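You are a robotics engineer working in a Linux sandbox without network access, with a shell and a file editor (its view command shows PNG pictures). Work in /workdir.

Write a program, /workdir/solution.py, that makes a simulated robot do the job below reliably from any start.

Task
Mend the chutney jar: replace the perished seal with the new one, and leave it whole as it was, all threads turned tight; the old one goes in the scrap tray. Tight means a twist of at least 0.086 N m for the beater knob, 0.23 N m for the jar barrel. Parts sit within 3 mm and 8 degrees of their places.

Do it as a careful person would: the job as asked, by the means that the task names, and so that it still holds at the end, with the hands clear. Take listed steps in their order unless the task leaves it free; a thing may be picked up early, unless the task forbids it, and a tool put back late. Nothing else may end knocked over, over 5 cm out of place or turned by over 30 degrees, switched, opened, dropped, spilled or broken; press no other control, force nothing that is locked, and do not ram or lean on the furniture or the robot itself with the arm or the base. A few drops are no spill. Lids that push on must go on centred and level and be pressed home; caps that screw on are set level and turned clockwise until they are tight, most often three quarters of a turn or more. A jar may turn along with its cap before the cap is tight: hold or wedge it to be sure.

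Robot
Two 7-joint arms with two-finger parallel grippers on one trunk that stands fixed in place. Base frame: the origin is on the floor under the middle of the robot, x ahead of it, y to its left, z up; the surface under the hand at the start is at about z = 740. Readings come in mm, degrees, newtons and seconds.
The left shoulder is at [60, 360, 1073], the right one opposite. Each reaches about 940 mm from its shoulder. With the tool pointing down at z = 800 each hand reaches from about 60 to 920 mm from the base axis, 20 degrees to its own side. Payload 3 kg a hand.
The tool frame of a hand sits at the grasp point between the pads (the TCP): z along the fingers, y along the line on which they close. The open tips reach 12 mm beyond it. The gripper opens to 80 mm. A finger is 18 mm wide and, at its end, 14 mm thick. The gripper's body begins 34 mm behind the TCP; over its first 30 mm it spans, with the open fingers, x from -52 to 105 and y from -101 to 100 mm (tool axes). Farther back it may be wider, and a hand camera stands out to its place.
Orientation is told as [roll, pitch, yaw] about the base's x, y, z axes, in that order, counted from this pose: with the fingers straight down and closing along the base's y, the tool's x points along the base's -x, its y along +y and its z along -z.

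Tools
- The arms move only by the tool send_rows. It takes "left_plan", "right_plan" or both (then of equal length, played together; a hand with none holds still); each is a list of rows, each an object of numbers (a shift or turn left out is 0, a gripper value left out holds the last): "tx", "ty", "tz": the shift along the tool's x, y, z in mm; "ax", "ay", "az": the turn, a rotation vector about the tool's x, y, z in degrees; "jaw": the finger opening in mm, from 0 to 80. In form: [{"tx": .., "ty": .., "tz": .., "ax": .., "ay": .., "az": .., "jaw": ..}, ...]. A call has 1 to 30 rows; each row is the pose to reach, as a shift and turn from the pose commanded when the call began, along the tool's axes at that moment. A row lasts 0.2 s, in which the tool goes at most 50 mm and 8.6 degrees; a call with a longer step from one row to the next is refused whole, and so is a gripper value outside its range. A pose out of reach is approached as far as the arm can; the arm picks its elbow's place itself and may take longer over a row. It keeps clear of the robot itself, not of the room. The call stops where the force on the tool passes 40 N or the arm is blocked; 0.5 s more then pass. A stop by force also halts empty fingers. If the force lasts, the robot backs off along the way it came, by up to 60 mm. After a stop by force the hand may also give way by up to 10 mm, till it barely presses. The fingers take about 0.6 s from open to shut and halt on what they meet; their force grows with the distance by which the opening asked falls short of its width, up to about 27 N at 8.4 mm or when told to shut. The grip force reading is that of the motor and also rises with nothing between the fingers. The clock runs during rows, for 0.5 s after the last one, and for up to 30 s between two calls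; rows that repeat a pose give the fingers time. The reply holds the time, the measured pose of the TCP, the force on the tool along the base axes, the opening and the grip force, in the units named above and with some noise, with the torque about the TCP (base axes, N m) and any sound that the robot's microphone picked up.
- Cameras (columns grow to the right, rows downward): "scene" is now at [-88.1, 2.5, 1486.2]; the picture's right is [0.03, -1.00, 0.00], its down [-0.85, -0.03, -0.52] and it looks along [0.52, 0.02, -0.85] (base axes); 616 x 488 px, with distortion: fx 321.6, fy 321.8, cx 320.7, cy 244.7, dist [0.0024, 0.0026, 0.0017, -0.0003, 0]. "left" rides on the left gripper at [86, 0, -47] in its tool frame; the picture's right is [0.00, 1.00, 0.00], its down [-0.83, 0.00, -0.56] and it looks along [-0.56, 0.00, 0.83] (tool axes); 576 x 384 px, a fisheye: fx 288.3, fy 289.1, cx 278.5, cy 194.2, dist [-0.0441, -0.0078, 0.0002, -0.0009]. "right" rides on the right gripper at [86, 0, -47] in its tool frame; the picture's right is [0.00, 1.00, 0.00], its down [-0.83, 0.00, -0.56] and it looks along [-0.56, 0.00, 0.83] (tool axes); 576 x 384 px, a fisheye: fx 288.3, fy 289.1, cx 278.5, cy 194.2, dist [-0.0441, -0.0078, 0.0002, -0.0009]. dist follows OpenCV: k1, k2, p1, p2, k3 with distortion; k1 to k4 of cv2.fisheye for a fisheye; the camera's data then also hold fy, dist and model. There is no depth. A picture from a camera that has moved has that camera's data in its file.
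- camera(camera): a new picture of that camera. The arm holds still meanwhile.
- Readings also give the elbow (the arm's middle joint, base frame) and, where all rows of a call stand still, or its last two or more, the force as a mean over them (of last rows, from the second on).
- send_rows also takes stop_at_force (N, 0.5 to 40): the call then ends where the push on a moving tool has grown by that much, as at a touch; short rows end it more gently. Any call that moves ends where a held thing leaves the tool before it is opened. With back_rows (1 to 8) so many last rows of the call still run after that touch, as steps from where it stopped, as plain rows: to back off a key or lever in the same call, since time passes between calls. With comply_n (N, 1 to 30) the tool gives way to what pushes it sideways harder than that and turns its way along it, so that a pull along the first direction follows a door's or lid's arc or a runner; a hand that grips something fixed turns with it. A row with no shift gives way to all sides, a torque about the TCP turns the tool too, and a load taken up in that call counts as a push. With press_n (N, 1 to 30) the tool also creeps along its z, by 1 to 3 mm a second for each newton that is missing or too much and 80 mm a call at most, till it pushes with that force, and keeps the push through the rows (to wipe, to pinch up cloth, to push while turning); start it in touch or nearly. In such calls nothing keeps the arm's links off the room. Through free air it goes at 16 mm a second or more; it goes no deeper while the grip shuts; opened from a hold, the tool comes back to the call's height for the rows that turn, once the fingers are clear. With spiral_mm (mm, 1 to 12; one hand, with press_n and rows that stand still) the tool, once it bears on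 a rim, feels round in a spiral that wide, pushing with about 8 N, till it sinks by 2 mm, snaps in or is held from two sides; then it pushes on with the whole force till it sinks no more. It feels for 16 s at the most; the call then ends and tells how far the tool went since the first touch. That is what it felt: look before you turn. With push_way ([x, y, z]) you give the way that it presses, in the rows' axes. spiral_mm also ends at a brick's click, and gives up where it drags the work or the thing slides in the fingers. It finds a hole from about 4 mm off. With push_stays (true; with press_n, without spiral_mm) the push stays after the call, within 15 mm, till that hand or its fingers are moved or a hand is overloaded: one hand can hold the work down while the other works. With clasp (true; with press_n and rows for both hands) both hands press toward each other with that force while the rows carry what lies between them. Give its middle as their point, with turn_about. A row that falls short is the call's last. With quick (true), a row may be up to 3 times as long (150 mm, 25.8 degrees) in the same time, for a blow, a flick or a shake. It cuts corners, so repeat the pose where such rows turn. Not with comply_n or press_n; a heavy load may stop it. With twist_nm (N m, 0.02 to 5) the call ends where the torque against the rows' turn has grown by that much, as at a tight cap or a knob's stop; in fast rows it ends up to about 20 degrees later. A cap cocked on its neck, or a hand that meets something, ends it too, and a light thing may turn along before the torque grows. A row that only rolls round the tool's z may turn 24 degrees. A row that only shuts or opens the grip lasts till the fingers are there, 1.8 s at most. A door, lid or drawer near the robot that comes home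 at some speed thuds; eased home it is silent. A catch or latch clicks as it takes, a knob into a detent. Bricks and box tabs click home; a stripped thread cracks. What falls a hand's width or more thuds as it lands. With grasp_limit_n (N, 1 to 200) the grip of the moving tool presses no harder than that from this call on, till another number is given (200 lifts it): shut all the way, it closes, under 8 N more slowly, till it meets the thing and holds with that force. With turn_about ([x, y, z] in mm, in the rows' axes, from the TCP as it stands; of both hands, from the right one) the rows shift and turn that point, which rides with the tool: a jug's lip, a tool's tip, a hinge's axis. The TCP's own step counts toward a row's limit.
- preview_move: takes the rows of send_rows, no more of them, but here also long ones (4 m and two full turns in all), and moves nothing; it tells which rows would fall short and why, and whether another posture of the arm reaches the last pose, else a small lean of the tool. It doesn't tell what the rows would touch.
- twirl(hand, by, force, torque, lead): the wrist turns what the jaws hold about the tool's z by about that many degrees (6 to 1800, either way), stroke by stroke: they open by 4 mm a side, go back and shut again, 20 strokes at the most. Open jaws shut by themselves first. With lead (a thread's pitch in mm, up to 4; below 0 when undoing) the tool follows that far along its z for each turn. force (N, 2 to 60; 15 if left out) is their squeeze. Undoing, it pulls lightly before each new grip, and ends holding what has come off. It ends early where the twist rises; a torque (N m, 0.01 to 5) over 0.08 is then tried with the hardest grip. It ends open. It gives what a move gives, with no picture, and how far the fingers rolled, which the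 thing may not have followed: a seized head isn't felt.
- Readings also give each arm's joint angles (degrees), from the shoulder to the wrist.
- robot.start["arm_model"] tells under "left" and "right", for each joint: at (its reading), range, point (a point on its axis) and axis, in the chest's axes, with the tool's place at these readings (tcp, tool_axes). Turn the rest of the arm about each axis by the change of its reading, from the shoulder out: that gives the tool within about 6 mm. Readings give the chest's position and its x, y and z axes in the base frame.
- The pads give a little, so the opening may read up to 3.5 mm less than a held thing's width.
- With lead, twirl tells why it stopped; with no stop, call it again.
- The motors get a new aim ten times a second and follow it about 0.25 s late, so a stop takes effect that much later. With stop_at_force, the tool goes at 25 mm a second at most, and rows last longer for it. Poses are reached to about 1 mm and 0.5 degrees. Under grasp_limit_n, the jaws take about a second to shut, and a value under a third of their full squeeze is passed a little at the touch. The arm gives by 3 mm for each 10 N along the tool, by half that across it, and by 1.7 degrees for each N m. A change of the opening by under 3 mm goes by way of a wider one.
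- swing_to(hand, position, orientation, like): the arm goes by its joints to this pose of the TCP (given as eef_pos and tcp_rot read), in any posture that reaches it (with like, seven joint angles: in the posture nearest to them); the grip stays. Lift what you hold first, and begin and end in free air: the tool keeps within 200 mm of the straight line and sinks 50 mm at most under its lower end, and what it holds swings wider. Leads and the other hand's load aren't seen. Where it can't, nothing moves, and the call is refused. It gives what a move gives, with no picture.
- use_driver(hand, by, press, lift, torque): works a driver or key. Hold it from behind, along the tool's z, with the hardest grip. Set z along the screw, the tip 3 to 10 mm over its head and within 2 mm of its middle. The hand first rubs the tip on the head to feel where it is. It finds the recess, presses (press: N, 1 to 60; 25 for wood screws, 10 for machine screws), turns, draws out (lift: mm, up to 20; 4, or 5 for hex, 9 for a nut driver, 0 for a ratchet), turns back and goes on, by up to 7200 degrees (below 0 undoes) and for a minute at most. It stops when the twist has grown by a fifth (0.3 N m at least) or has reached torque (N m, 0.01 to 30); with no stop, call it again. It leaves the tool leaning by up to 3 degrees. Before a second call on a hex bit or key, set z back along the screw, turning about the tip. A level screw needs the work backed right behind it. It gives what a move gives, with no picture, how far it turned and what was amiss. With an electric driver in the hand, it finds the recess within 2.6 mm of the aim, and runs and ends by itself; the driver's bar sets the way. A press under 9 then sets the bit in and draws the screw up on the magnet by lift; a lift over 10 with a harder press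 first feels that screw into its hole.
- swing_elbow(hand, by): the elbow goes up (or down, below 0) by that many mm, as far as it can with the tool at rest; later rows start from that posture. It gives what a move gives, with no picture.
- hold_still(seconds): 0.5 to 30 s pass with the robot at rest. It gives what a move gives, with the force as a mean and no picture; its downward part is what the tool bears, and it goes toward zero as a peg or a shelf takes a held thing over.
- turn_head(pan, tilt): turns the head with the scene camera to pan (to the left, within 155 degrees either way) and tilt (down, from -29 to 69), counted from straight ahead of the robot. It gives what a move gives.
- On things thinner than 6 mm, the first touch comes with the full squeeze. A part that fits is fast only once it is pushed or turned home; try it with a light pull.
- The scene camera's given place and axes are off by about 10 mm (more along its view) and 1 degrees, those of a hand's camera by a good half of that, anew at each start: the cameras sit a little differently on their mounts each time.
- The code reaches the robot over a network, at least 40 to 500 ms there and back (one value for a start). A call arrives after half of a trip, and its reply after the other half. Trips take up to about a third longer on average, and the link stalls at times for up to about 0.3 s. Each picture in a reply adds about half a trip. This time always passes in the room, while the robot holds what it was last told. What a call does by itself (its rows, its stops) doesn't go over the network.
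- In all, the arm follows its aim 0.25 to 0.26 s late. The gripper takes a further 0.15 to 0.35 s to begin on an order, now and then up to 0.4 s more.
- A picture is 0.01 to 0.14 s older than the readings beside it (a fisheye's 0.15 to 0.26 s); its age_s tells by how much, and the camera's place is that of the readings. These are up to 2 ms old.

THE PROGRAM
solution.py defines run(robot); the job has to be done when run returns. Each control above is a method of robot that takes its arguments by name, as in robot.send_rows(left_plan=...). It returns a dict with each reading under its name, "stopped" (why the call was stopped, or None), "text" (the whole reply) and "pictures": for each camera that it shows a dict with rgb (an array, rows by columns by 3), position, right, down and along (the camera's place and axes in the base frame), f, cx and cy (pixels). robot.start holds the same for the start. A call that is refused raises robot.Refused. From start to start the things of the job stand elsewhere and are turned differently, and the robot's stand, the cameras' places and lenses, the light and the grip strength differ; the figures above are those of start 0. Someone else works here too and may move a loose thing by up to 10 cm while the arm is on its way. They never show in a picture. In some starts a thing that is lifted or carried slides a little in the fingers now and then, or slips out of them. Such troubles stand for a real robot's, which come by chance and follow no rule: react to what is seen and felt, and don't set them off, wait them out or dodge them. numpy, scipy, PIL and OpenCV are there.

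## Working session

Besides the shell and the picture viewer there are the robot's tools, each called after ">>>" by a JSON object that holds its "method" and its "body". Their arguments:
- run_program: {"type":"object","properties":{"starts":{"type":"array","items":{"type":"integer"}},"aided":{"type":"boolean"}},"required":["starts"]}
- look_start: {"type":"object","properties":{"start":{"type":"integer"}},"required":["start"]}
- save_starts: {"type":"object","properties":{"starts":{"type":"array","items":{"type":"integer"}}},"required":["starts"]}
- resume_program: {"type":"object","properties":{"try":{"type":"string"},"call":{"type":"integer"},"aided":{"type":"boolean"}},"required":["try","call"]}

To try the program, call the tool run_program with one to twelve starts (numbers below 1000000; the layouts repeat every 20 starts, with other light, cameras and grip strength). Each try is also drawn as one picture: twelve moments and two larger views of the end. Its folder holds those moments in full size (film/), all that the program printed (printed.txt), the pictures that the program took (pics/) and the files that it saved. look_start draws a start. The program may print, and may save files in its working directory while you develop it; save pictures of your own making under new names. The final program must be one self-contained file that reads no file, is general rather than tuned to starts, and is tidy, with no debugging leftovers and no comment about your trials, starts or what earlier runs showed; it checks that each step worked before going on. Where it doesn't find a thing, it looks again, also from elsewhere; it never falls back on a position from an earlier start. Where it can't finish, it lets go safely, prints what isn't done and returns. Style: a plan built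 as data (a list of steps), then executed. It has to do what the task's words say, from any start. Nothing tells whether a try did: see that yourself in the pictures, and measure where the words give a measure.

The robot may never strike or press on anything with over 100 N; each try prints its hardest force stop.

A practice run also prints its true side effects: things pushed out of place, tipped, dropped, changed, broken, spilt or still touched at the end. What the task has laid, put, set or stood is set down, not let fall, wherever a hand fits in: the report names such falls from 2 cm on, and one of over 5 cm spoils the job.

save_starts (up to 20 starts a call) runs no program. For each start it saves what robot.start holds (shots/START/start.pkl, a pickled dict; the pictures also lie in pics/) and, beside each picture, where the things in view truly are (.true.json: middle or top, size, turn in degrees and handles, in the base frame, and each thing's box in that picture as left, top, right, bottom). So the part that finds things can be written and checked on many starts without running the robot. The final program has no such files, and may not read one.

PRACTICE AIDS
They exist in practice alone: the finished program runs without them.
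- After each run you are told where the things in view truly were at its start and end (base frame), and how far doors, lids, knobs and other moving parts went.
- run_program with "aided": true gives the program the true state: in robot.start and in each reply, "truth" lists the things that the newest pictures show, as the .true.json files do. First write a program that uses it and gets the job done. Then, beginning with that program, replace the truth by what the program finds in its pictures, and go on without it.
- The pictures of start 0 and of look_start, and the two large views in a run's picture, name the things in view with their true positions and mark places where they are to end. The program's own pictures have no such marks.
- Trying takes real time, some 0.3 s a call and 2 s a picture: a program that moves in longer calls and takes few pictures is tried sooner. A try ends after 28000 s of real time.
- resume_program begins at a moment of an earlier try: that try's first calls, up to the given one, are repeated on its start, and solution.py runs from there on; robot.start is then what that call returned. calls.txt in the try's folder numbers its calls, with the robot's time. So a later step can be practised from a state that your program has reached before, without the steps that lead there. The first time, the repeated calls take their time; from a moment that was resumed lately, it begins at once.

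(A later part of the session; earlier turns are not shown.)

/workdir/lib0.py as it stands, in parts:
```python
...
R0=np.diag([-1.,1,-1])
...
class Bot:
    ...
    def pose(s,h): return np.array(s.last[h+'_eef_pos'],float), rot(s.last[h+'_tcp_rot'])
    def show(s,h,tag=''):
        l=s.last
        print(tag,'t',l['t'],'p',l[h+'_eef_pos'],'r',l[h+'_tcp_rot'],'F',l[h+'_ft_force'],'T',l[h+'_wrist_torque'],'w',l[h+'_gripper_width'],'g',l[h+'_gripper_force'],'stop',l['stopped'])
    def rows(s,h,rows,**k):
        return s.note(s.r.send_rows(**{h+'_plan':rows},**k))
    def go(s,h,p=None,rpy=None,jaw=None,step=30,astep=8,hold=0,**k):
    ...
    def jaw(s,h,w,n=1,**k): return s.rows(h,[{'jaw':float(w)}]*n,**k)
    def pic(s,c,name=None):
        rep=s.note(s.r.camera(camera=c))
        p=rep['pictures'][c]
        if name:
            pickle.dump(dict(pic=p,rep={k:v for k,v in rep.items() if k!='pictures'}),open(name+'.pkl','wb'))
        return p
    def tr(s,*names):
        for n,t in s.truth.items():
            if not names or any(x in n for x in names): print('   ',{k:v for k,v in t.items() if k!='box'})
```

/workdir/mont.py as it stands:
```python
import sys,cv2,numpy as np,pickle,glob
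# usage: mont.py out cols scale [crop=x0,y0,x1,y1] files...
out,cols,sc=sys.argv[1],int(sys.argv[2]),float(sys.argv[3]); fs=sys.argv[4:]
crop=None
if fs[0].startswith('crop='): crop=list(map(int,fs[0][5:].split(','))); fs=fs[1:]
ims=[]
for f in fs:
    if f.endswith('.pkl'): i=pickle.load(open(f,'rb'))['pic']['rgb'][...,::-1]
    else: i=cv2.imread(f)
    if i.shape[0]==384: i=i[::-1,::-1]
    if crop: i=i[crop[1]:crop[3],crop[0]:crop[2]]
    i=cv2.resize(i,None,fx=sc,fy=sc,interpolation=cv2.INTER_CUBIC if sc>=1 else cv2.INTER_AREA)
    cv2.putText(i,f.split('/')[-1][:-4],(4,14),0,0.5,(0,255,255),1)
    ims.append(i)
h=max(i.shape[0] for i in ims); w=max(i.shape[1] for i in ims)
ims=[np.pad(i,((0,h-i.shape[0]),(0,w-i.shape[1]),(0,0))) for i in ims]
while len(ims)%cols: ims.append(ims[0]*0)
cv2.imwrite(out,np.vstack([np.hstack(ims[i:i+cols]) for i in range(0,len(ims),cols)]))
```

>>> {"method": "run_program", "body": {"starts": [5], "aided": true}}

```text
start 5: the program ran to its end; ended at 38 s after 20 calls; force stops 0; side effects: cj lid is still touched; picture: runs/005_start5/film.png
truly, at the start (base frame, mm): jar holder middle [641.0, -42.0, 754.0], turned -89.0 degrees; jar foot middle [636.0, -42.0, 790.0], turned -89.0 degrees; new seal middle [638.0, 229.0, 760.0], turned -114.0 degrees; jar barrel middle [641.0, -42.0, 822.0], turned -89.0 degrees; chutney jar lid middle [641.0, -42.0, 879.0], turned -89.0 degrees; scrap top [648.0, -307.0, 744.0], turned -87.0 degrees; chutney jar leaflet middle [840.0, 234.0, 873.0], turned -85.0 degrees; spares board middle [638.0, 229.0, 751.0], turned -114.0 degrees; scrap tray middle [648.0, -307.0, 751.0], turned -87.0 degrees
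truly, at the end (base frame, mm): jar holder middle [641.0, -42.0, 754.0], turned -89.0 degrees; jar foot middle [636.0, -42.0, 796.0], turned -91.0 degrees; new seal middle [638.0, 229.0, 760.0], turned -114.0 degrees; jar barrel middle [641.0, -42.0, 828.0], turned -91.0 degrees; chutney jar lid middle [641.0, -42.0, 885.0], turned 176.0 degrees; scrap top [648.0, -307.0, 744.0], turned -87.0 degrees; scrap tray middle [648.0, -307.0, 751.0], turned -87.0 degrees; spares board middle [638.0, 229.0, 751.0], turned -114.0 degrees; chutney jar leaflet middle [840.0, 234.0, 873.0], turned -85.0 degrees
 -0.2] T [-0.02, 0.02, 0.02] w 44.9 g 0.0 stop None
 t 10.2 p [641.0, -41.6, 893.3] r [0.1, 0.1, 40.2] F [-0.2, 0.3, 0.8] T [0.06, 0.08, -0.01] w 20.8 g 27.0 stop None
turn t 11.8 p [640.7, -41.5, 893.4] r [-0.2, -0.4, 34.9] F [1.3, -0.3, -0.2] T [0.01, 0.01, 0.07] w 20.8 g 27.3 stop None
turn t 13.4 p [641.2, -42.1, 893.1] r [0.1, 0.0, 30.2] F [0.4, -0.8, 0.4] T [0.0, 0.02, 0.07] w 20.8 g 27.2 stop None
turn t 15.0 p [640.9, -42.2, 893.2] r [0.1, 0.0, 24.9] F [0.3, 0.4, -0.8] T [0.02, -0.01, 0.12] w 20.7 g 27.0 stop None
turn t 16.6 p [640.9, -42.2, 893.2] r [0.1, 0.0, 19.9] F [-0.2, -0.3, 0.4] T [0.03, 0.03, 0.08] w 21.1 g 26.8 stop None
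       [('jar holder', [641.0, -42.0, 754.0], -89.0, 0), ('jar foot', [636.0, -42.0, 790.0], -91.0, 0), ('jar barrel', [641.0, -42.0, 822.0], -91.0, 0), ('chutney jar lid', [641.0, -42.0, 879.0], -99.0, 0)]
tw t 20.9 p [639.9, -41.5, 894.1] r [-0.4, 0.1, -9.8] F [0.7, -0.2, -2.8] T [-0.08, 0.03, 0.09] w 21.1 g 27.2 stop None
       [('jar holder', [641.0, -42.0, 754.0], -89.0, 0), ('jar foot', [636.0, -42.0, 791.0], -91.0, 0), ('jar barrel', [641.0, -42.0, 823.0], -91.0, 0), ('chutney jar lid', [641.0, -42.0, 880.0], -119.0, 0)]
tw t 25.2 p [640.4, -42.2, 896.3] r [0.0, 0.1, -40.0] F [-0.1, 0.4, -5.3] T [0.01, 0.05, 0.08] w 21.1 g 27.0 stop None
       [('jar holder', [641.0, -42.0, 754.0], -89.0, 0), ('jar foot', [636.0, -42.0, 793.0], -91.0, 0), ('jar barrel', [641.0, -42.0, 824.0], -91.0, 0), ('chutney jar lid', [641.0, -43.0, 881.0], -136.0, 0)]
tw t 29.4 p [640.8, -42.2, 898.7] r [-0.1, 0.1, -69.7] F [-0.1, 1.3, -4.7] T [-0.05, -0.01, 0.06] w 20.5 g 27.2 stop None
       [('jar holder', [641.0, -42.0, 754.0], -89.0, 0), ('jar foot', [636.0, -42.0, 794.0], -91.0, 0), ('jar barrel', [641.0, -42.0, 826.0], -91.0, 0), ('chutney jar lid', [641.0, -43.0, 883.0], -152.0, 0)]
tw t 33.7 p [640.9, -41.4, 901.0] r [-0.1, -0.2, -100.0] F [0.3, -0.2, -4.3] T [0.04, -0.01, 0.09] w 20.4 g 27.4 stop None
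       [('jar holder', [641.0, -42.0, 754.0], -89.0, 0), ('jar foot', [636.0, -42.0, 796.0], -91.0, 0), ('jar barrel', [641.0, -42.0, 827.0], -91.0, 0), ('chutney jar lid', [641.0, -42.0, 884.0], -170.0, 0)]
tw t 37.9 p [640.8, -41.2, 903.2] r [0.1, -0.1, -127.6] F [0.2, 0.0, -3.0] T [-0.05, -0.04, 0.06] w 20.3 g 26.9 stop None
       [('jar holder', [641.0, -42.0, 754.0], -89.0, 0), ('jar foot', [636.0, -42.0, 797.0], -91.0, 0), ('jar barrel', [641.0, -42.0, 828.0], -91.0, 0), ('chutney jar lid', [641.0, -41.0, 885.0], 176.0, 0)]
```

```bash
cd /workdir; R=$(ls -d runs/* | tail -1); cat $R/printed.txt | cut -c1-260
```

```text
 t 6.5 p [640.3, -41.8, 930.0] r [0.0, 0.1, 40.2] F [-0.2, -0.9, 0.7] T [0.0, -0.01, 0.02] w 44.9 g 0.0 stop None
 t 8.7 p [640.9, -41.5, 893.5] r [0.0, 0.1, 40.2] F [-0.1, -0.4, -0.2] T [-0.02, 0.02, 0.02] w 44.9 g 0.0 stop None
 t 10.2 p [641.0, -41.6, 893.3] r [0.1, 0.1, 40.2] F [-0.2, 0.3, 0.8] T [0.06, 0.08, -0.01] w 20.8 g 27.0 stop None
turn t 11.8 p [640.7, -41.5, 893.4] r [-0.2, -0.4, 34.9] F [1.3, -0.3, -0.2] T [0.01, 0.01, 0.07] w 20.8 g 27.3 stop None
turn t 13.4 p [641.2, -42.1, 893.1] r [0.1, 0.0, 30.2] F [0.4, -0.8, 0.4] T [0.0, 0.02, 0.07] w 20.8 g 27.2 stop None
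turn t 15.0 p [640.9, -42.2, 893.2] r [0.1, 0.0, 24.9] F [0.3, 0.4, -0.8] T [0.02, -0.01, 0.12] w 20.7 g 27.0 stop None
turn t 16.6 p [640.9, -42.2, 893.2] r [0.1, 0.0, 19.9] F [-0.2, -0.3, 0.4] T [0.03, 0.03, 0.08] w 21.1 g 26.8 stop None
       [('jar holder', [641.0, -42.0, 754.0], -89.0, 0), ('jar foot', [636.0, -42.0, 790.0], -91.0, 0), ('jar barrel', [641.0, -42.0, 822.0], -91.0, 0), ('chutney jar lid', [641.0, -42.0, 879.0], -99.0, 0)]
tw t 20.9 p [639.9, -41.5, 894.1] r [-0.4, 0.1, -9.8] F [0.7, -0.2, -2.8] T [-0.08, 0.03, 0.09] w 21.1 g 27.2 stop None
       [('jar holder', [641.0, -42.0, 754.0], -89.0, 0), ('jar foot', [636.0, -42.0, 791.0], -91.0, 0), ('jar barrel', [641.0, -42.0, 823.0], -91.0, 0), ('chutney jar lid', [641.0, -42.0, 880.0], -119.0, 0)]
tw t 25.2 p [640.4, -42.2, 896.3] r [0.0, 0.1, -40.0] F [-0.1, 0.4, -5.3] T [0.01, 0.05, 0.08] w 21.1 g 27.0 stop None
       [('jar holder', [641.0, -42.0, 754.0], -89.0, 0), ('jar foot', [636.0, -42.0, 793.0], -91.0, 0), ('jar barrel', [641.0, -42.0, 824.0], -91.0, 0), ('chutney jar lid', [641.0, -43.0, 881.0], -136.0, 0)]
tw t 29.4 p [640.8, -42.2, 898.7] r [-0.1, 0.1, -69.7] F [-0.1, 1.3, -4.7] T [-0.05, -0.01, 0.06] w 20.5 g 27.2 stop None
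       [('jar holder', [641.0, -42.0, 754.0], -89.0, 0), ('jar foot', [636.0, -42.0, 794.0], -91.0, 0), ('jar barrel', [641.0, -42.0, 826.0], -91.0, 0), ('chutney jar lid', [641.0, -43.0, 883.0], -152.0, 0)]
tw t 33.7 p [640.9, -41.4, 901.0] r [-0.1, -0.2, -100.0] F [0.3, -0.2, -4.3] T [0.04, -0.01, 0.09] w 20.4 g 27.4 stop None
       [('jar holder', [641.0, -42.0, 754.0], -89.0, 0), ('jar foot', [636.0, -42.0, 796.0], -91.0, 0), ('jar barrel', [641.0, -42.0, 827.0], -91.0, 0), ('chutney jar lid', [641.0, -42.0, 884.0], -170.0, 0)]
tw t 37.9 p [640.8, -41.2, 903.2] r [0.1, -0.1, -127.6] F [0.2, 0.0, -3.0] T [-0.05, -0.04, 0.06] w 20.3 g 26.9 stop None
       [('jar holder', [641.0, -42.0, 754.0], -89.0, 0), ('jar foot', [636.0, -42.0, 797.0], -91.0, 0), ('jar barrel', [641.0, -42.0, 828.0], -91.0, 0), ('chutney jar lid', [641.0, -41.0, 885.0], 176.0, 0)]
```

```bash
cd /workdir; tail -3 runs/004_start5/calls.txt; cat > solution.py <<'EOF'
import sys,os
sys.path.insert(0,'/workdir')
from lib0 import *
def run(robot):
    b=Bot(robot); h='right'
    J=np.array([641,-42.])
    b.go(h,[*J,960],None,step=10); b.show(h)
    b.go(h,[*J,960],[0,0,-60]); b.go(h,[*J,960],[0,0,0]);b.pic(h,'a0')
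    P=J+[-130,-130]
    b.go(h,[*P,960],[0,0,0]); b.go(h,[*P,840],[0,0,0]); b.go(h,[*P,820],[0,0,0],stop_at_force=3,step=2); b.show(h)
    b.jaw(h,80); b.go(h,[*P,930],[0,0,0])
    b.go(h,[*J,930],[0,0,0]); b.go(h,[*J,880],[0,0,0]); b.pic(h,'a1'); b.tr()
    b.go(h,[*J,855],[0,0,0]); b.pic(h,'a2')
    b.go(h,[J[0]+60,J[1],860],[0,20,0]); b.pic(h,'a3')
    b.go(h,[J[0]+70,J[1],860],[0,34,0]); b.pic(h,'a4')
    b.go(h,[J[0],J[1],880],[0,0,0])
    b.go(h,[J[0]-10,J[1],845],[0,-30,0]); b.pic(h,'a5')
    b.go(h,[J[0],J[1],855],[0,0,45]); b.pic(h,'a6')
    b.go(h,[J[0],J[1],855],[0,0,90]); b.pic(h,'a7')
    b.tr()
EOF
```

```text
23 33.4 s camera
24 83.2 s twirl
25 83.5 s camera
```

>>> {"method": "resume_program", "body": {"try": "runs/004_start5", "call": 25, "aided": true}}

```text
start 5: the program ran to its end; ended at 635 s after 450 calls; force stops 0; side effects: none; picture: runs/006_start5/film.png
truly, at the start (base frame, mm): jar holder middle [641.0, -42.0, 754.0], turned -89.0 degrees; jar foot middle [636.0, -42.0, 790.0], turned -89.0 degrees; new seal middle [638.0, 229.0, 760.0], turned -114.0 degrees; jar barrel middle [641.0, -42.0, 822.0], turned -89.0 degrees; chutney jar lid middle [641.0, -42.0, 879.0], turned -89.0 degrees; scrap top [648.0, -307.0, 744.0], turned -87.0 degrees; chutney jar leaflet middle [840.0, 234.0, 873.0], turned -85.0 degrees; spares board middle [638.0, 229.0, 751.0], turned -114.0 degrees; scrap tray middle [648.0, -307.0, 751.0], turned -87.0 degrees
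truly, at the end (base frame, mm): jar holder middle [641.0, -42.0, 754.0], turned -89.0 degrees; jar foot middle [635.0, -43.0, 790.0], turned -89.0 degrees; new seal middle [638.0, 229.0, 760.0], turned -114.0 degrees; nylon washer middle [640.0, -43.0, 800.0], turned -89.0 degrees; thrust washer middle [640.0, -43.0, 806.0], turned -89.0 degrees; wire beater middle [640.0, -43.0, 815.0], turned -89.0 degrees; beater knob middle [640.0, -43.0, 826.0], turned -89.0 degrees; jar barrel middle [577.0, -187.0, 784.0], turned 17.0 degrees; chutney jar lid middle [577.0, -187.0, 841.0], turned 42.0 degrees; perished seal middle [640.0, -43.0, 792.0], turned -89.0 degrees; scrap top [648.0, -307.0, 744.0], turned -87.0 degrees; scrap tray middle [648.0, -307.0, 751.0], turned -87.0 degrees; spares board middle [638.0, 229.0, 751.0], turned -114.0 degrees; chutney jar leaflet middle [840.0, 234.0, 873.0], turned -85.0 degrees
5.0], 'size': [52.0, 52.0, 12.0], 'yaw': -89.0, 'tilt': 0, 'foot_top_z': [809.0, 821.0]}
    {'name': 'thrust washer', 'centre': [640.0, -43.0, 806.0], 'size': [23.0, 24.0, 6.0], 'yaw': -89.0, 'tilt': 0, 'foot_top_z': [803.0, 809.0]}
    {'name': 'beater knob', 'centre': [640.0, -43.0, 826.0], 'size': [23.0, 23.0, 18.0], 'yaw': -89.0, 'tilt': 0, 'foot_top_z': [817.0, 835.0]}
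    {'name': 'perished seal', 'centre': [640.0, -43.0, 792.0], 'size': [19.0, 20.0, 9.0], 'yaw': -89.0, 'tilt': 0, 'foot_top_z': [788.0, 797.0]}
    {'name': 'jar holder', 'centre': [641.0, -42.0, 754.0], 'size': [128.0, 128.0, 28.0], 'yaw': -89.0, 'tilt': 0, 'foot_top_z': [740.0, 768.0]}
    {'name': 'jar foot', 'centre': [635.0, -43.0, 790.0], 'size': [84.0, 80.0, 73.0], 'yaw': -89.0, 'tilt': 0, 'foot_top_z': [754.0, 827.0]}
    {'name': 'new seal', 'centre': [638.0, 229.0, 760.0], 'size': [19.0, 20.0, 9.0], 'yaw': -114.0, 'tilt': 0, 'foot_top_z': [756.0, 765.0]}
    {'name': 'jar barrel', 'centre': [577.0, -187.0, 784.0], 'size': [68.0, 69.0, 88.0], 'yaw': 17.0, 'tilt': 0, 'foot_top_z': [740.0, 828.0]}
    {'name': 'chutney jar lid', 'centre': [577.0, -187.0, 841.0], 'size': [70.0, 70.0, 39.0], 'yaw': 42.0, 'tilt': 0, 'foot_top_z': [821.0, 860.0]}
    {'name': 'scrap', 'top': [648.0, -307.0, 744.0], 'size': [104.0, 84.0], 'yaw': -87.0}
    {'name': 'scrap tray', 'centre': [648.0, -307.0, 751.0], 'size': [110.0, 90.0, 22.0], 'yaw': -87.0, 'tilt': 0, 'foot_top_z': [740.0, 762.0]}
    {'name': 'spares board', 'centre': [638.0, 229.0, 751.0], 'size': [90.0, 90.0, 22.0], 'yaw': -114.0, 'tilt': 0, 'foot_top_z': [740.0, 762.0]}
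    {'name': 'chutney jar leaflet', 'centre': [840.0, 234.0, 873.0], 'size': [420.0, 193.0, 265.0], 'yaw': -85.0, 'tilt': 0, 'foot_top_z': [740.0, 1005.0]}
    {'name': 'nylon washer', 'centre': [640.0, -43.0, 800.0], 'size': [27.0, 28.0, 6.0], 'yaw': -89.0, 'tilt': 0, 'foot_top_z': [797.0, 803.0]}
    {'name': 'wire beater', 'centre': [640.0, -43.0, 815.0], 'size': [52.0, 52.0, 12.0], 'yaw': -89.0, 'tilt': 0, 'foot_top_z': [809.0, 821.0]}
    {'name': 'thrust washer', 'centre': [640.0, -43.0, 806.0], 'size': [23.0, 24.0, 6.0], 'yaw': -89.0, 'tilt': 0, 'foot_top_z': [803.0, 809.0]}
    {'name': 'beater knob', 'centre': [640.0, -43.0, 826.0], 'size': [23.0, 23.0, 18.0], 'yaw': -89.0, 'tilt': 0, 'foot_top_z': [817.0, 835.0]}
    {'name': 'perished seal', 'centre': [640.0, -43.0, 792.0], 'size': [19.0, 20.0, 9.0], 'yaw': -89.0, 'tilt': 0, 'foot_top_z': [788.0, 797.0]}
```

```bash
cd /workdir; R=$(ls -d runs/* | tail -1); cat $R/printed.txt | cut -c1-260 | head -18; python3 mont.py tmp/b.png 3 1.1 $R/a[0-7].pkl
```

```text
 t 86.3 p [640.7, -41.7, 961.3] r [0.7, 0.0, -133.7] F [-0.5, 0.8, -1.3] T [0.02, -0.04, -0.01] w 68.6 g 26.8 stop None
 t 616.6 p [539.2, -189.8, 854.7] r [22.0, -13.7, -55.0] F [-0.2, -0.2, -1.1] T [-0.03, 0.01, -0.01] w 68.5 g 26.9 stop None
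    {'name': 'jar holder', 'centre': [641.0, -42.0, 754.0], 'size': [128.0, 128.0, 28.0], 'yaw': -89.0, 'tilt': 0, 'foot_top_z': [740.0, 768.0]}
    {'name': 'jar foot', 'centre': [635.0, -43.0, 790.0], 'size': [84.0, 80.0, 73.0], 'yaw': -89.0, 'tilt': 0, 'foot_top_z': [754.0, 827.0]}
    {'name': 'new seal', 'centre': [638.0, 229.0, 760.0], 'size': [19.0, 20.0, 9.0], 'yaw': -114.0, 'tilt': 0, 'foot_top_z': [756.0, 765.0]}
    {'name': 'jar barrel', 'centre': [577.0, -187.0, 784.0], 'size': [68.0, 69.0, 88.0], 'yaw': 17.0, 'tilt': 0, 'foot_top_z': [740.0, 828.0]}
    {'name': 'chutney jar lid', 'centre': [577.0, -187.0, 841.0], 'size': [70.0, 70.0, 39.0], 'yaw': 42.0, 'tilt': 0, 'foot_top_z': [821.0, 860.0]}
    {'name': 'scrap', 'top': [648.0, -307.0, 744.0], 'size': [104.0, 84.0], 'yaw': -87.0}
    {'name': 'scrap tray', 'centre': [648.0, -307.0, 751.0], 'size': [110.0, 90.0, 22.0], 'yaw': -87.0, 'tilt': 0, 'foot_top_z': [740.0, 762.0]}
    {'name': 'spares board', 'centre': [638.0, 229.0, 751.0], 'size': [90.0, 90.0, 22.0], 'yaw': -114.0, 'tilt': 0, 'foot_top_z': [740.0, 762.0]}
    {'name': 'chutney jar leaflet', 'centre': [840.0, 234.0, 873.0], 'size': [420.0, 193.0, 265.0], 'yaw': -85.0, 'tilt': 0, 'foot_top_z': [740.0, 1005.0]}
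    {'name': 'nylon washer', 'centre': [640.0, -43.0, 800.0], 'size': [27.0, 28.0, 6.0], 'yaw': -89.0, 'tilt': 0, 'foot_top_z': [797.0, 803.0]}
    {'name': 'wire beater', 'centre': [640.0, -43.0, 815.0], 'size': [52.0, 52.0, 12.0], 'yaw': -89.0, 'tilt': 0, 'foot_top_z': [809.0, 821.0]}
    {'name': 'thrust washer', 'centre': [640.0, -43.0, 806.0], 'size': [23.0, 24.0, 6.0], 'yaw': -89.0, 'tilt': 0, 'foot_top_z': [803.0, 809.0]}
    {'name': 'beater knob', 'centre': [640.0, -43.0, 826.0], 'size': [23.0, 23.0, 18.0], 'yaw': -89.0, 'tilt': 0, 'foot_top_z': [817.0, 835.0]}
    {'name': 'perished seal', 'centre': [640.0, -43.0, 792.0], 'size': [19.0, 20.0, 9.0], 'yaw': -89.0, 'tilt': 0, 'foot_top_z': [788.0, 797.0]}
    {'name': 'jar holder', 'centre': [641.0, -42.0, 754.0], 'size': [128.0, 128.0, 28.0], 'yaw': -89.0, 'tilt': 0, 'foot_top_z': [740.0, 768.0]}
    {'name': 'jar foot', 'centre': [635.0, -43.0, 790.0], 'size': [84.0, 80.0, 73.0], 'yaw': -89.0, 'tilt': 0, 'foot_top_z': [754.0, 827.0]}
```

View /workdir/tmp/b.png

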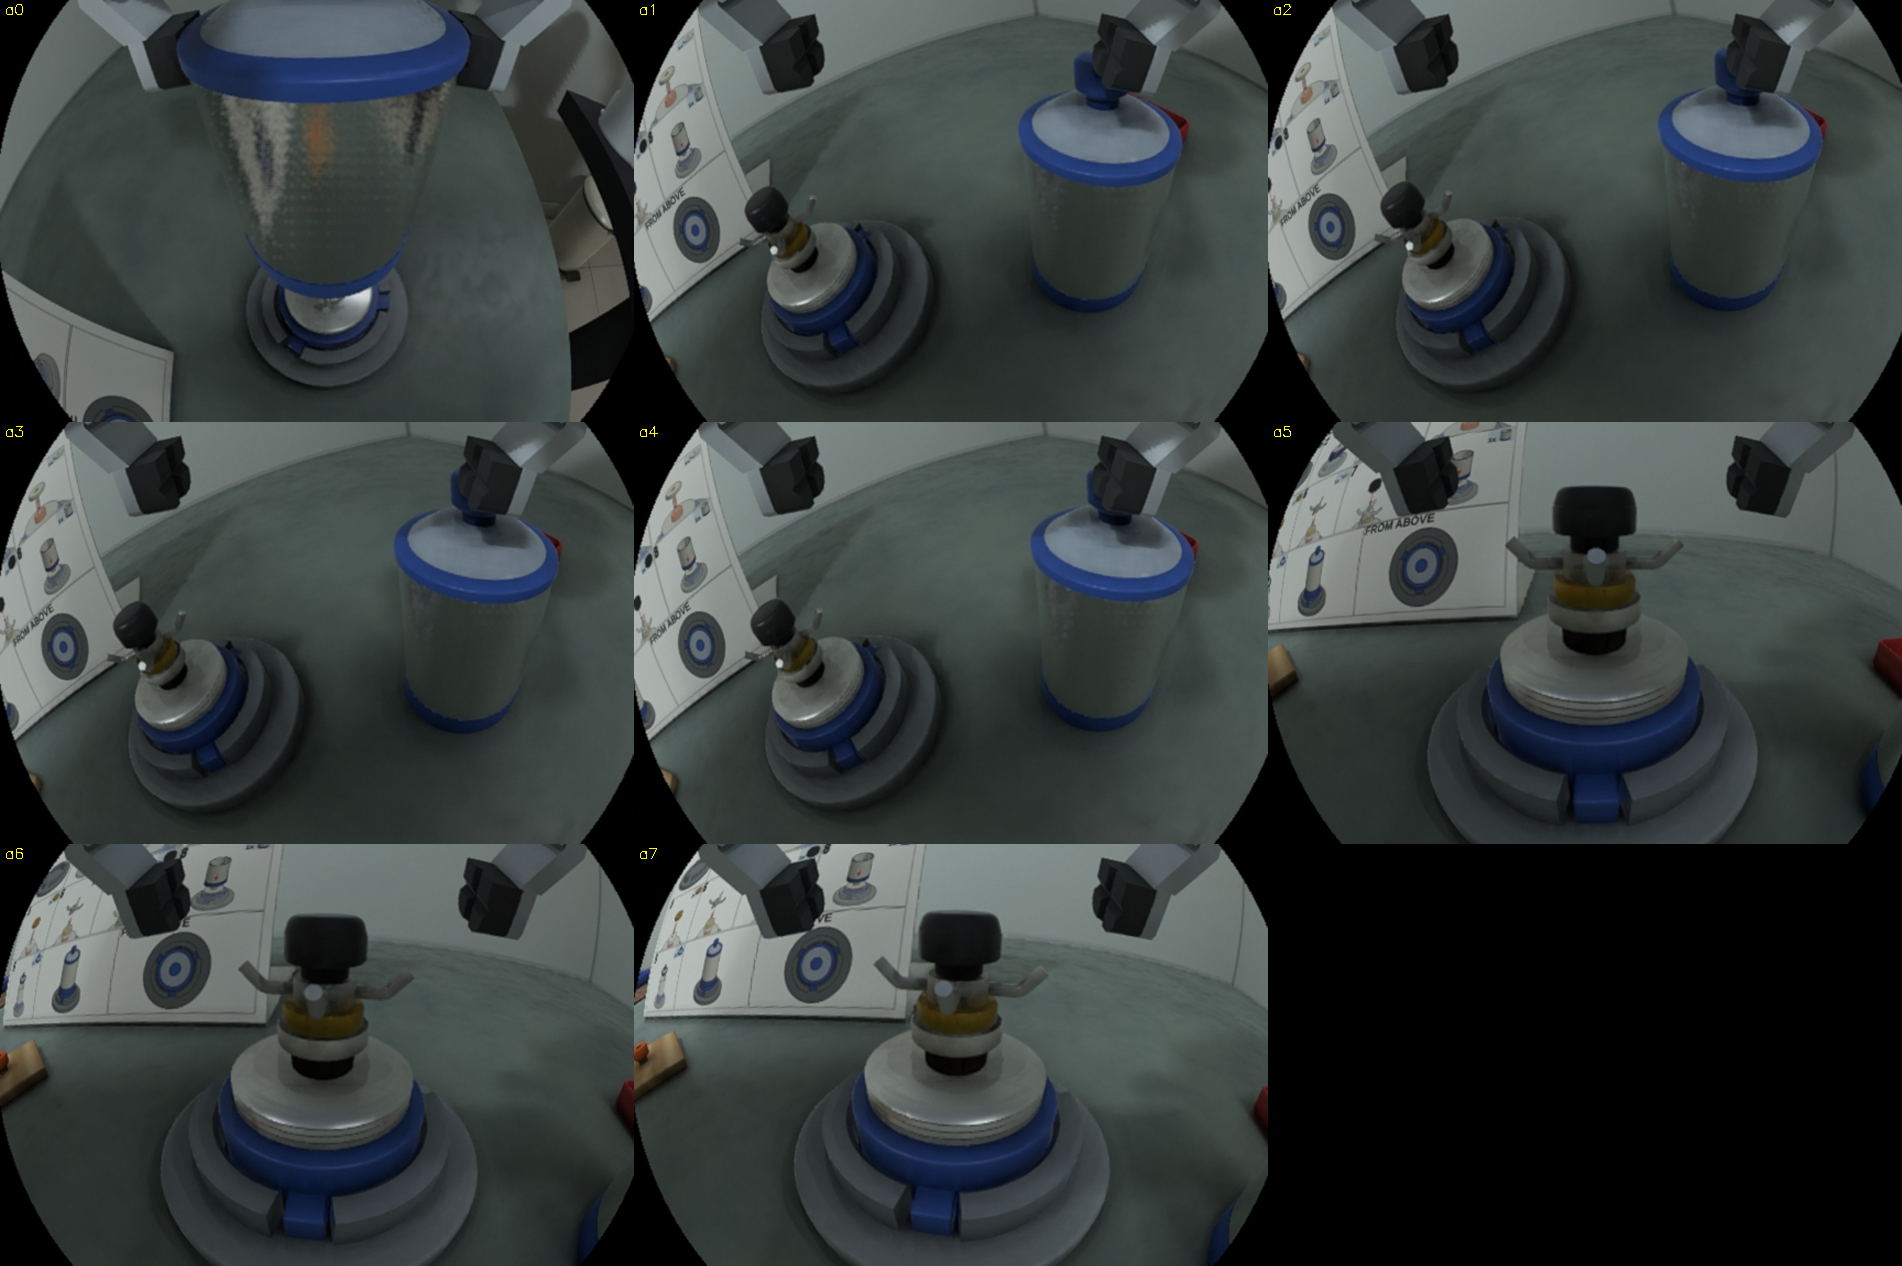

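```bash
cd /workdir; R=$(ls -d runs/* | tail -1); sed -n '24,45p' $R/calls.txt; tail -32 $R/calls.txt | tr '\n' ';'; python3 -c "
import pickle
for i in range(8):
    r=pickle.load(open('$R/a%d.pkl'%i,'rb'))['rep']
    print(r['t'],r['right_eef_pos'],r['right_tcp_rot'],r['right_joint angles'],r['right_elbow'])
print(r['text'])
"
```

```text
24 83.2 s twirl
25 83.5 s camera
26 86.3 s send_rows
27 88.6 s send_rows
28 89.6 s send_rows
29 89.9 s camera
30 91.1 s send_rows
31 92.1 s send_rows
32 93.5 s send_rows
33 95.1 s send_rows
34 96.7 s send_rows
35 98.1 s send_rows
36 99.7 s send_rows
37 101.2 s send_rows
38 102.6 s send_rows
39 104.0 s send_rows
40 105.4 s send_rows
41 107.5 s send_rows
42 108.9 s send_rows
43 110.3 s send_rows
44 111.7 s send_rows
45 112.9 s send_rows
444 600.3 s send_rows;445 601.5 s send_rows;446 602.7 s send_rows;447 603.9 s send_rows;448 605.1 s send_rows;449 606.3 s send_rows;450 607.5 s send_rows;451 608.7 s send_rows;452 610.0 s send_rows;453 611.4 s send_rows;454 612.6 s send_rows;455 613.8 s send_rows;456 615.2 s send_rows;457 616.6 s send_rows;458 617.9 s send_rows;459 619.1 s send_rows;460 621.9 s send_rows;461 622.9 s send_rows;462 623.3 s camera;463 624.4 s send_rows;464 624.7 s camera;465 625.9 s send_rows;466 626.2 s camera;467 627.3 s send_rows;468 627.6 s camera;469 628.7 s send_rows;470 630.9 s send_rows;471 631.2 s camera;472 632.6 s send_rows;473 632.9 s camera;474 634.1 s send_rows;475 634.4 s camera;Traceback (most recent call last):
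  File "<string>", line 5, in <module>
    print(r['t'],r['right_eef_pos'],r['right_tcp_rot'],r['right_joint angles'],r['right_elbow'])
          ~^^^^^
KeyError: 't'
```

```bash
cd /workdir; python3 -c "
import pickle
r=pickle.load(open('runs/006_start5/a0.pkl','rb'))
print(r['rep'].keys(), r['rep']['text'][:600]); print({k:v for k,v in r['pic'].items() if k!='rgb'})"; cat > solution.py <<'EOF'
import sys,os
sys.path.insert(0,'/workdir')
from lib0 import *
def run(robot):
    b=Bot(robot); h='right'
    print(robot.start.keys())
    J=np.array([641,-42.])
    b.go(h,[*J,960],None,step=10); b.show(h)
    b.go(h,[*J,960],[0,0,-60]); b.show(h); print(b.last['text'])
    b.go(h,[*J,960],[0,0,0]); b.show(h); print(b.last['text'])
    r=robot.preview_move(right_plan=[dict(az=-60.)]); print(r)
EOF
```

```text
dict_keys(['stopped', 'text', 'taken', 'truth']) taken
{'position': array([ 633.8,   42.7, 1007.1]), 'right': array([0.9965, 0.0839, 0.0078]), 'down': array([ 0.065 , -0.8242,  0.5626]), 'along': array([ 0.0536, -0.5601, -0.8267]), 'f': 288.3, 'cx': 278.5, 'cy': 194.2, 'fy': 289.1, 'dist': array([-0.0441, -0.0078,  0.0002, -0.0009]), 'model': 'fisheye', 'age_s': 0.219}
```

>>> {"method": "resume_program", "body": {"try": "runs/004_start5", "call": 25, "aided": true}}

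```text
start 5: the program ran to its end; ended at 90 s after 4 calls; force stops 0; side effects: cj lid is still touched; picture: runs/007_start5/film.png
truly, at the start (base frame, mm): jar holder middle [641.0, -42.0, 754.0], turned -89.0 degrees; jar foot middle [636.0, -42.0, 790.0], turned -89.0 degrees; new seal middle [638.0, 229.0, 760.0], turned -114.0 degrees; jar barrel middle [641.0, -42.0, 822.0], turned -89.0 degrees; chutney jar lid middle [641.0, -42.0, 879.0], turned -89.0 degrees; scrap top [648.0, -307.0, 744.0], turned -87.0 degrees; chutney jar leaflet middle [840.0, 234.0, 873.0], turned -85.0 degrees; spares board middle [638.0, 229.0, 751.0], turned -114.0 degrees; scrap tray middle [648.0, -307.0, 751.0], turned -87.0 degrees
truly, at the end (base frame, mm): jar holder middle [641.0, -42.0, 754.0], turned -89.0 degrees; jar foot middle [635.0, -43.0, 790.0], turned -89.0 degrees; new seal middle [638.0, 229.0, 760.0], turned -114.0 degrees; nylon washer middle [640.0, -43.0, 800.0], turned -89.0 degrees; wire beater middle [640.0, -43.0, 815.0], turned -89.0 degrees; beater knob middle [640.0, -43.0, 826.0], turned -89.0 degrees; jar barrel middle [641.0, -42.0, 916.0], turned -19.0 degrees; chutney jar lid middle [641.0, -42.0, 973.0], turned 6.0 degrees; scrap top [648.0, -307.0, 744.0], turned -87.0 degrees; scrap tray middle [648.0, -307.0, 751.0], turned -87.0 degrees; spares board middle [638.0, 229.0, 751.0], turned -114.0 degrees; chutney jar leaflet middle [840.0, 234.0, 873.0], turned -85.0 degrees
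.0, 0.0, 0.0]
left_ft_force: [0.4, -1.1, -1.0]
left_wrist_torque: [0.01, 0.0, -0.02]
left_gripper_width: 80.1
left_gripper_force: 0.0
left_joint angles: [-0.3, -29.1, -5.0, 143.2, -2.6, 65.8, -3.5]
left_elbow: [-19.9, 369.4, 1389.1]
right_eef_pos: [641.1, -42.1, 960.3]
right_tcp_rot: [0.3, -0.1, -85.5]
right_ft_force: [-0.5, 0.4, -0.9]
right_wrist_torque: [0.0, 0.01, 0.02]
right_gripper_width: 68.4
right_gripper_force: 27.5
right_joint angles: [-28.2, 85.5, 97.9, 93.7, -85.3, 97.5, -208.4]
right_elbow: [374.9, -436.0, 1107.6]
right hand out of reach, approached as far as the arm can: row 1 (row 1: joint 7 at its end (1 is at the shoulder); short by 0.0 mm and 8.0 degrees)
right joints allow a turn about the tool's z of: [330.0, 0.0]
chest position: [-0.1, -0.1, 1073.0]
chest axes: [[1.0, 0.0, 0.0], [0.0, 1.0, 0.0], [0.0, 0.0, 1.0]]
head pan, tilt: [-3.1, 53.1]
{'stopped': None, 'text': 'right hand would fall short: row 1 (row 1: joint 7 at its end (1 is at the shoulder); short by 0.0 mm and 59.0 degrees; another posture of the arm reaches the last pose)', 'right hand would fall short': 'row 1 (row 1: joint 7 at its end (1 is at the shoulder); short by 0.0 mm and 59.0 degrees; another posture of the arm reaches the last pose)', 'truth': [{'name': 'jar holder', 'centre': [641.0, -42.0, 754.0], 'size': [128.0, 128.0, 28.0], 'yaw': -89.0, 'tilt': 0, 'foot_top_z': [740.0, 768.0]}, {'name': 'jar foot', 'centre': [635.0, -43.0, 790.0], 'size': [84.0, 80.0, 73.0], 'yaw': -89.0, 'tilt': 0, 'foot_top_z': [754.0, 827.0]}, {'name': 'new seal', 'centre': [638.0, 229.0, 760.0], 'size': [19.0, 20.0, 9.0], 'yaw': -114.0, 'tilt': 0, 'foot_top_z': [756.0, 765.0]}, {'name': 'jar barrel', 'centre': [641.0, -42.0, 916.0], 'size': [68.0, 69.0, 88.0], 'yaw': -19.0, 'tilt': 1, 'foot_top_z': [872.0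, 961.0]}, {'name': 'chutney jar lid', 'centre': [641.0, -42.0, 973.0], 'size': [70.0, 70.0, 39.0], 'yaw': 6.0, 'tilt': 1, 'foot_top_z': [953.0, 993.0]}, {'name': 'scrap', 'top': [648.0, -307.0, 744.0], 'size': [104.0, 84.0], 'yaw': -87.0}, {'name': 'scrap tray', 'centre': [648.0, -307.0, 751.0], 'size': [110.0, 90.0, 22.0], 'yaw': -87.0, 'tilt': 0, 'foot_top_z': [740.0, 762.0]}, {'name': 'spares board', 'centre': [638.0, 229.0, 751.0], 'size': [90.0, 90.0, 22.0], 'yaw': -114.0, 'tilt': 0, 'foot_top_z': [740.0, 762.0]}, {'name': 'chutney jar leaflet', 'centre': [840.0, 234.0, 873.0], 'size': [420.0, 193.0, 265.0], 'yaw': -85.0, 'tilt': 0, 'foot_top_z': [740.0, 1005.0]}], 'pictures': {}}
```

```bash
cd /workdir; R=$(ls -d runs/* | tail -1); cat $R/printed.txt | cut -c1-700 | grep -v ^left
```

```text
dict_keys(['stopped', 'text', 't', 'left_eef_pos', 'left_tcp_rot', 'left_ft_force', 'left_wrist_torque', 'left_gripper_width', 'left_gripper_force', 'left_joint angles', 'left_elbow', 'right_eef_pos', 'right_tcp_rot', 'right_ft_force', 'right_wrist_torque', 'right_gripper_width', 'right_gripper_force', 'right_joint angles', 'right_elbow', 'chest position', 'chest axes', 'head pan, tilt', 'taken', 'truth', 'pictures', 'arm_model'])
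 t 86.3 p [640.8, -41.7, 960.9] r [0.7, 0.0, -133.7] F [1.0, 0.4, -0.7] T [0.0, -0.02, 0.0] w 68.4 g 26.7 stop None
 t 88.8 p [641.6, -42.6, 960.3] r [0.3, -0.1, -85.5] F [0.3, 0.1, -0.9] T [-0.02, 0.01, -0.02] w 68.4 g 26.7 stop None
t: 88.8
right_eef_pos: [641.6, -42.6, 960.3]
right_tcp_rot: [0.3, -0.1, -85.5]
right_ft_force: [0.3, 0.1, -0.9]
right_wrist_torque: [-0.02, 0.01, -0.02]
right_gripper_width: 68.4
right_gripper_force: 26.7
right_joint angles: [-28.2, 85.5, 97.9, 93.6, -85.3, 97.5, -208.4]
right_elbow: [374.9, -436.0, 1107.6]
right hand out of reach, approached as far as the arm can: row 7 (row 7: joint 7 at its end (1 is at the shoulder); short by 0.0 mm and 3.0 degrees)
right joints allow a turn about the tool's z of: [330.0, 0.0]
chest position: [-0.0, -0.1, 1073.0]
chest axes: [[1.0, -0.0002, -0.0001], [0.0002, 1.0, -0.0001], [0.0001, 0.0001, 1.0]]
head pan, tilt: [-3.1, 53.1]
 t 89.9 p [641.1, -42.1, 960.3] r [0.3, -0.1, -85.5] F [-0.5, 0.4, -0.9] T [0.0, 0.01, 0.02] w 68.4 g 27.5 stop None
t: 89.9
right_eef_pos: [641.1, -42.1, 960.3]
right_tcp_rot: [0.3, -0.1, -85.5]
right_ft_force: [-0.5, 0.4, -0.9]
right_wrist_torque: [0.0, 0.01, 0.02]
right_gripper_width: 68.4
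right_gripper_force: 27.5
right_joint angles: [-28.2, 85.5, 97.9, 93.7, -85.3, 97.5, -208.4]
right_elbow: [374.9, -436.0, 1107.6]
right hand out of reach, approached as far as the arm can: row 1 (row 1: joint 7 at its end (1 is at the shoulder); short by 0.0 mm and 8.0 degrees)
right joints allow a turn about the tool's z of: [330.0, 0.0]
chest position: [-0.1, -0.1, 1073.0]
chest axes: [[1.0, 0.0, 0.0], [0.0, 1.0, 0.0], [0.0, 0.0, 1.0]]
head pan, tilt: [-3.1, 53.1]
{'stopped': None, 'text': 'right hand would fall short: row 1 (row 1: joint 7 at its end (1 is at the shoulder); short by 0.0 mm and 59.0 degrees; another posture of the arm reaches the last pose)', 'right hand would fall short': 'row 1 (row 1: joint 7 at its end (1 is at the shoulder); short by 0.0 mm and 59.0 degrees; another posture of the arm reaches the last pose)', 'truth': [{'name': 'jar holder', 'centre': [641.0, -42.0, 754.0], 'size': [128.0, 128.0, 28.0], 'yaw': -89.0, 'tilt': 0, 'foot_top_z': [740.0, 768.0]}, {'name': 'jar foot', 'centre': [635.0, -43.0, 790.0], 'size': [84.0, 80.0, 73.0], 'yaw': -89.0, 'tilt': 0, 'foot_top_z': [754.0, 827.0]}, {'name': 'new seal', 'centre': [638.
```

```bash
cd /workdir; cat > solution.py <<'EOF'
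import sys,os
sys.path.insert(0,'/workdir')
from lib0 import *
def run(robot):
    b=Bot(robot); h='right'
    b.go('right',[500,-120,900],[0,0,0]); b.go('right',[500,-120,900],[0,0,0],hold=2)
    p,R=b.pose(h); c=p.copy()
    def st(d,n=1,hold=0,**k):
        nonlocal c
        d=np.array(d,float); t=R0.T@d
        b.rows(h,[dict(tx=t[0]*min(i,n)/n,ty=t[1]*min(i,n)/n,tz=t[2]*min(i,n)/n) for i in range(1,n+1+hold)],**k); c=c+d
        print(d,n,hold,'err',np.round(b.pose(h)[0]-c,1),b.last[h+'_tcp_rot'],b.last['t'])
    for i in range(3): st([0,0,0])
    for i in range(6): st([0.3,0,0])
    for i in range(6): st([-0.3,0,0])
    for i in range(6): st([0,0.3,0])
    for i in range(6): st([0,-0.3,0])
    for i in range(4): st([0,0,-0.3])
    for i in range(2):
        st([0,0,-20],4); st([0,0,0]); st([0,0,20],4); st([0,0,0])
    for i in range(2):
        st([0,0,-20],20); st([0,0,20],20)
    for i in range(8): st([0,0,-3],3)
    for i in range(2):
        st([0,0,20],4,4); st([0,0,-20],4,4)
    for i in range(2):
        st([50,30,0],3,2); st([-50,-30,0],3,2)
    # finger pictures
    b.go('right',[560,-60,950],[0,0,0],jaw=40)
    b.go('left',[480,230,1000],[0,0,-90])
    b.go('left',[560,80,940],[0,-30,-90]); b.show('left'); b.pic('left','a0')
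    b.go('right',[560,-60,950],[0,0,50],jaw=40); b.pic('left','a1')
    b.go('right',[560,-60,950],[0,0,80],jaw=40); b.pic('left','a2')
    b.jaw('right',0); b.pic('right','a3'); b.jaw('right',10); b.pic('right','a4'); b.jaw('right',24); b.pic('right','a5')
EOF
```

```text
(no output)
```

>>> {"method": "run_program", "body": {"starts": [5]}}

```text
start 5: the program ran to its end; ended at 111 s after 75 calls; force stops 0; side effects: none; picture: runs/008_start5/film.png
truly, at the start (base frame, mm): jar holder middle [641.0, -42.0, 754.0], turned -89.0 degrees; jar foot middle [636.0, -42.0, 790.0], turned -89.0 degrees; new seal middle [638.0, 229.0, 760.0], turned -114.0 degrees; jar barrel middle [641.0, -42.0, 822.0], turned -89.0 degrees; chutney jar lid middle [641.0, -42.0, 879.0], turned -89.0 degrees; scrap top [648.0, -307.0, 744.0], turned -87.0 degrees; chutney jar leaflet middle [840.0, 234.0, 873.0], turned -85.0 degrees; spares board middle [638.0, 229.0, 751.0], turned -114.0 degrees; scrap tray middle [648.0, -307.0, 751.0], turned -87.0 degrees
truly, at the end (base frame, mm): jar holder middle [641.0, -42.0, 754.0], turned -89.0 degrees; jar foot middle [636.0, -42.0, 790.0], turned -89.0 degrees; new seal middle [638.0, 229.0, 760.0], turned -114.0 degrees; jar barrel middle [641.0, -42.0, 822.0], turned -89.0 degrees; chutney jar lid middle [641.0, -42.0, 879.0], turned -89.0 degrees; scrap top [648.0, -307.0, 744.0], turned -87.0 degrees; spares board middle [638.0, 229.0, 751.0], turned -114.0 degrees; scrap tray middle [648.0, -307.0, 751.0], turned -87.0 degrees; chutney jar leaflet middle [840.0, 234.0, 873.0], turned -85.0 degrees
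.9  0.6] [0.0, 0.0, 0.0] 24.4
[0.  0.3 0. ] 1 0 err [ 0.  -1.1  0.6] [0.0, 0.0, 0.0] 25.5
[ 0.  -0.3  0. ] 1 0 err [ 0.  -0.8  0.6] [0.0, 0.0, 0.0] 26.5
[ 0.  -0.3  0. ] 1 0 err [ 0.  -0.5  0.6] [0.0, 0.0, 0.0] 27.5
[ 0.  -0.3  0. ] 1 0 err [ 0.  -0.2  0.6] [0.0, 0.0, 0.0] 28.6
[ 0.  -0.3  0. ] 1 0 err [ 0.2 -0.9  0.5] [0.0, 0.0, 0.0] 29.6
[ 0.  -0.3  0. ] 1 0 err [ 0.1 -0.5  0.5] [0.0, 0.0, 0.0] 30.6
[ 0.  -0.3  0. ] 1 0 err [ 0.1 -0.2  0.5] [0.0, 0.0, 0.0] 31.6
[ 0.   0.  -0.3] 1 0 err [ 0.1 -0.2  0.8] [0.0, 0.0, 0.0] 32.6
[ 0.   0.  -0.3] 1 0 err [ 0.2 -0.3  0.2] [0.0, 0.0, 0.0] 33.7
[ 0.   0.  -0.3] 1 0 err [ 0.2 -0.3  0.6] [0.0, 0.0, 0.0] 34.7
[ 0.   0.  -0.3] 1 0 err [ 0.2 -0.3  0.9] [0.0, 0.0, 0.0] 35.7
[  0.   0. -20.] 4 0 err [0.3 0.1 0.5] [0.0, 0.0, 0.0] 37.3
[0. 0. 0.] 1 0 err [0.2 0.1 0.7] [0.0, 0.0, 0.0] 38.3
[ 0.  0. 20.] 4 0 err [0.  0.  0.6] [0.0, 0.0, 0.0] 39.9
[0. 0. 0.] 1 0 err [0.  0.1 0.4] [0.0, 0.0, 0.0] 40.9
[  0.   0. -20.] 4 0 err [ 0.2  0.2 -0.1] [0.0, 0.0, 0.0] 42.5
[0. 0. 0.] 1 0 err [0.2 0.2 0.1] [0.0, 0.0, 0.0] 43.5
[ 0.  0. 20.] 4 0 err [ 0.  -0.2  0.5] [0.0, 0.0, 0.0] 45.2
[0. 0. 0.] 1 0 err [0.  0.1 0.5] [0.0, 0.0, 0.0] 46.2
[  0.   0. -20.] 20 0 err [0.2 0.1 0.9] [0.0, 0.0, 0.0] 51.0
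[ 0.  0. 20.] 20 0 err [-0.1  0.2  0.8] [0.0, 0.0, 0.0] 55.8
[  0.   0. -20.] 20 0 err [0.  0.3 1.1] [0.0, 0.0, 0.0] 60.6
[ 0.  0. 20.] 20 0 err [-0.4  0.3  0.6] [0.0, 0.0, 0.0] 65.4
[ 0.  0. -3.] 3 0 err [0.3 0.2 0.6] [0.0, 0.0, 0.0] 66.8
[ 0.  0. -3.] 3 0 err [0.3 0.2 1. ] [0.0, 0.0, 0.0] 68.2
[ 0.  0. -3.] 3 0 err [0.5 0.2 0.5] [0.0, 0.0, 0.0] 69.6
[ 0.  0. -3.] 3 0 err [-0.8  0.2  0.3] [0.0, 0.0, 0.0] 71.0
[ 0.  0. -3.] 3 0 err [-0.5  0.5  0.5] [0.0, 0.0, 0.0] 72.4
[ 0.  0. -3.] 3 0 err [-0.5 -0.3  0.7] [0.0, 0.0, 0.0] 73.8
[ 0.  0. -3.] 3 0 err [-0.5  0.   0.6] [0.0, 0.0, 0.0] 75.2
[ 0.  0. -3.] 3 0 err [-0.4 -0.3  0.3] [0.0, 0.0, 0.0] 76.6
[ 0.  0. 20.] 4 4 err [-0.7  0.   0.6] [0.0, 0.0, 0.0] 79.0
[  0.   0. -20.] 4 4 err [-0.3  0.1  0.7] [0.0, 0.0, 0.0] 81.4
[ 0.  0. 20.] 4 4 err [-0.2  0.1  0.4] [0.0, 0.0, 0.0] 83.8
[  0.   0. -20.] 4 4 err [ 0.  -0.3  1.1] [0.0, 0.0, 0.0] 86.2
[50. 30.  0.] 3 2 err [0.  0.2 0.5] [0.0, 0.0, 0.0] 88.0
[-50. -30.   0.] 3 2 err [-0.6 -0.1  0.3] [0.0, 0.0, 0.0] 89.8
[50. 30.  0.] 3 2 err [-0.6 -0.3  0.8] [0.0, 0.0, 0.0] 91.7
[-50. -30.   0.] 3 2 err [-0.4 -0.5  0.2] [0.0, 0.0, 0.0] 93.5
 t 100.6 p [560.1, 79.6, 939.9] r [-0.6, -29.7, -89.3] F [0.2, 0.0, -0.3] T [-0.01, -0.03, 0.03] w 80.1 g 0.0 stop None
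```

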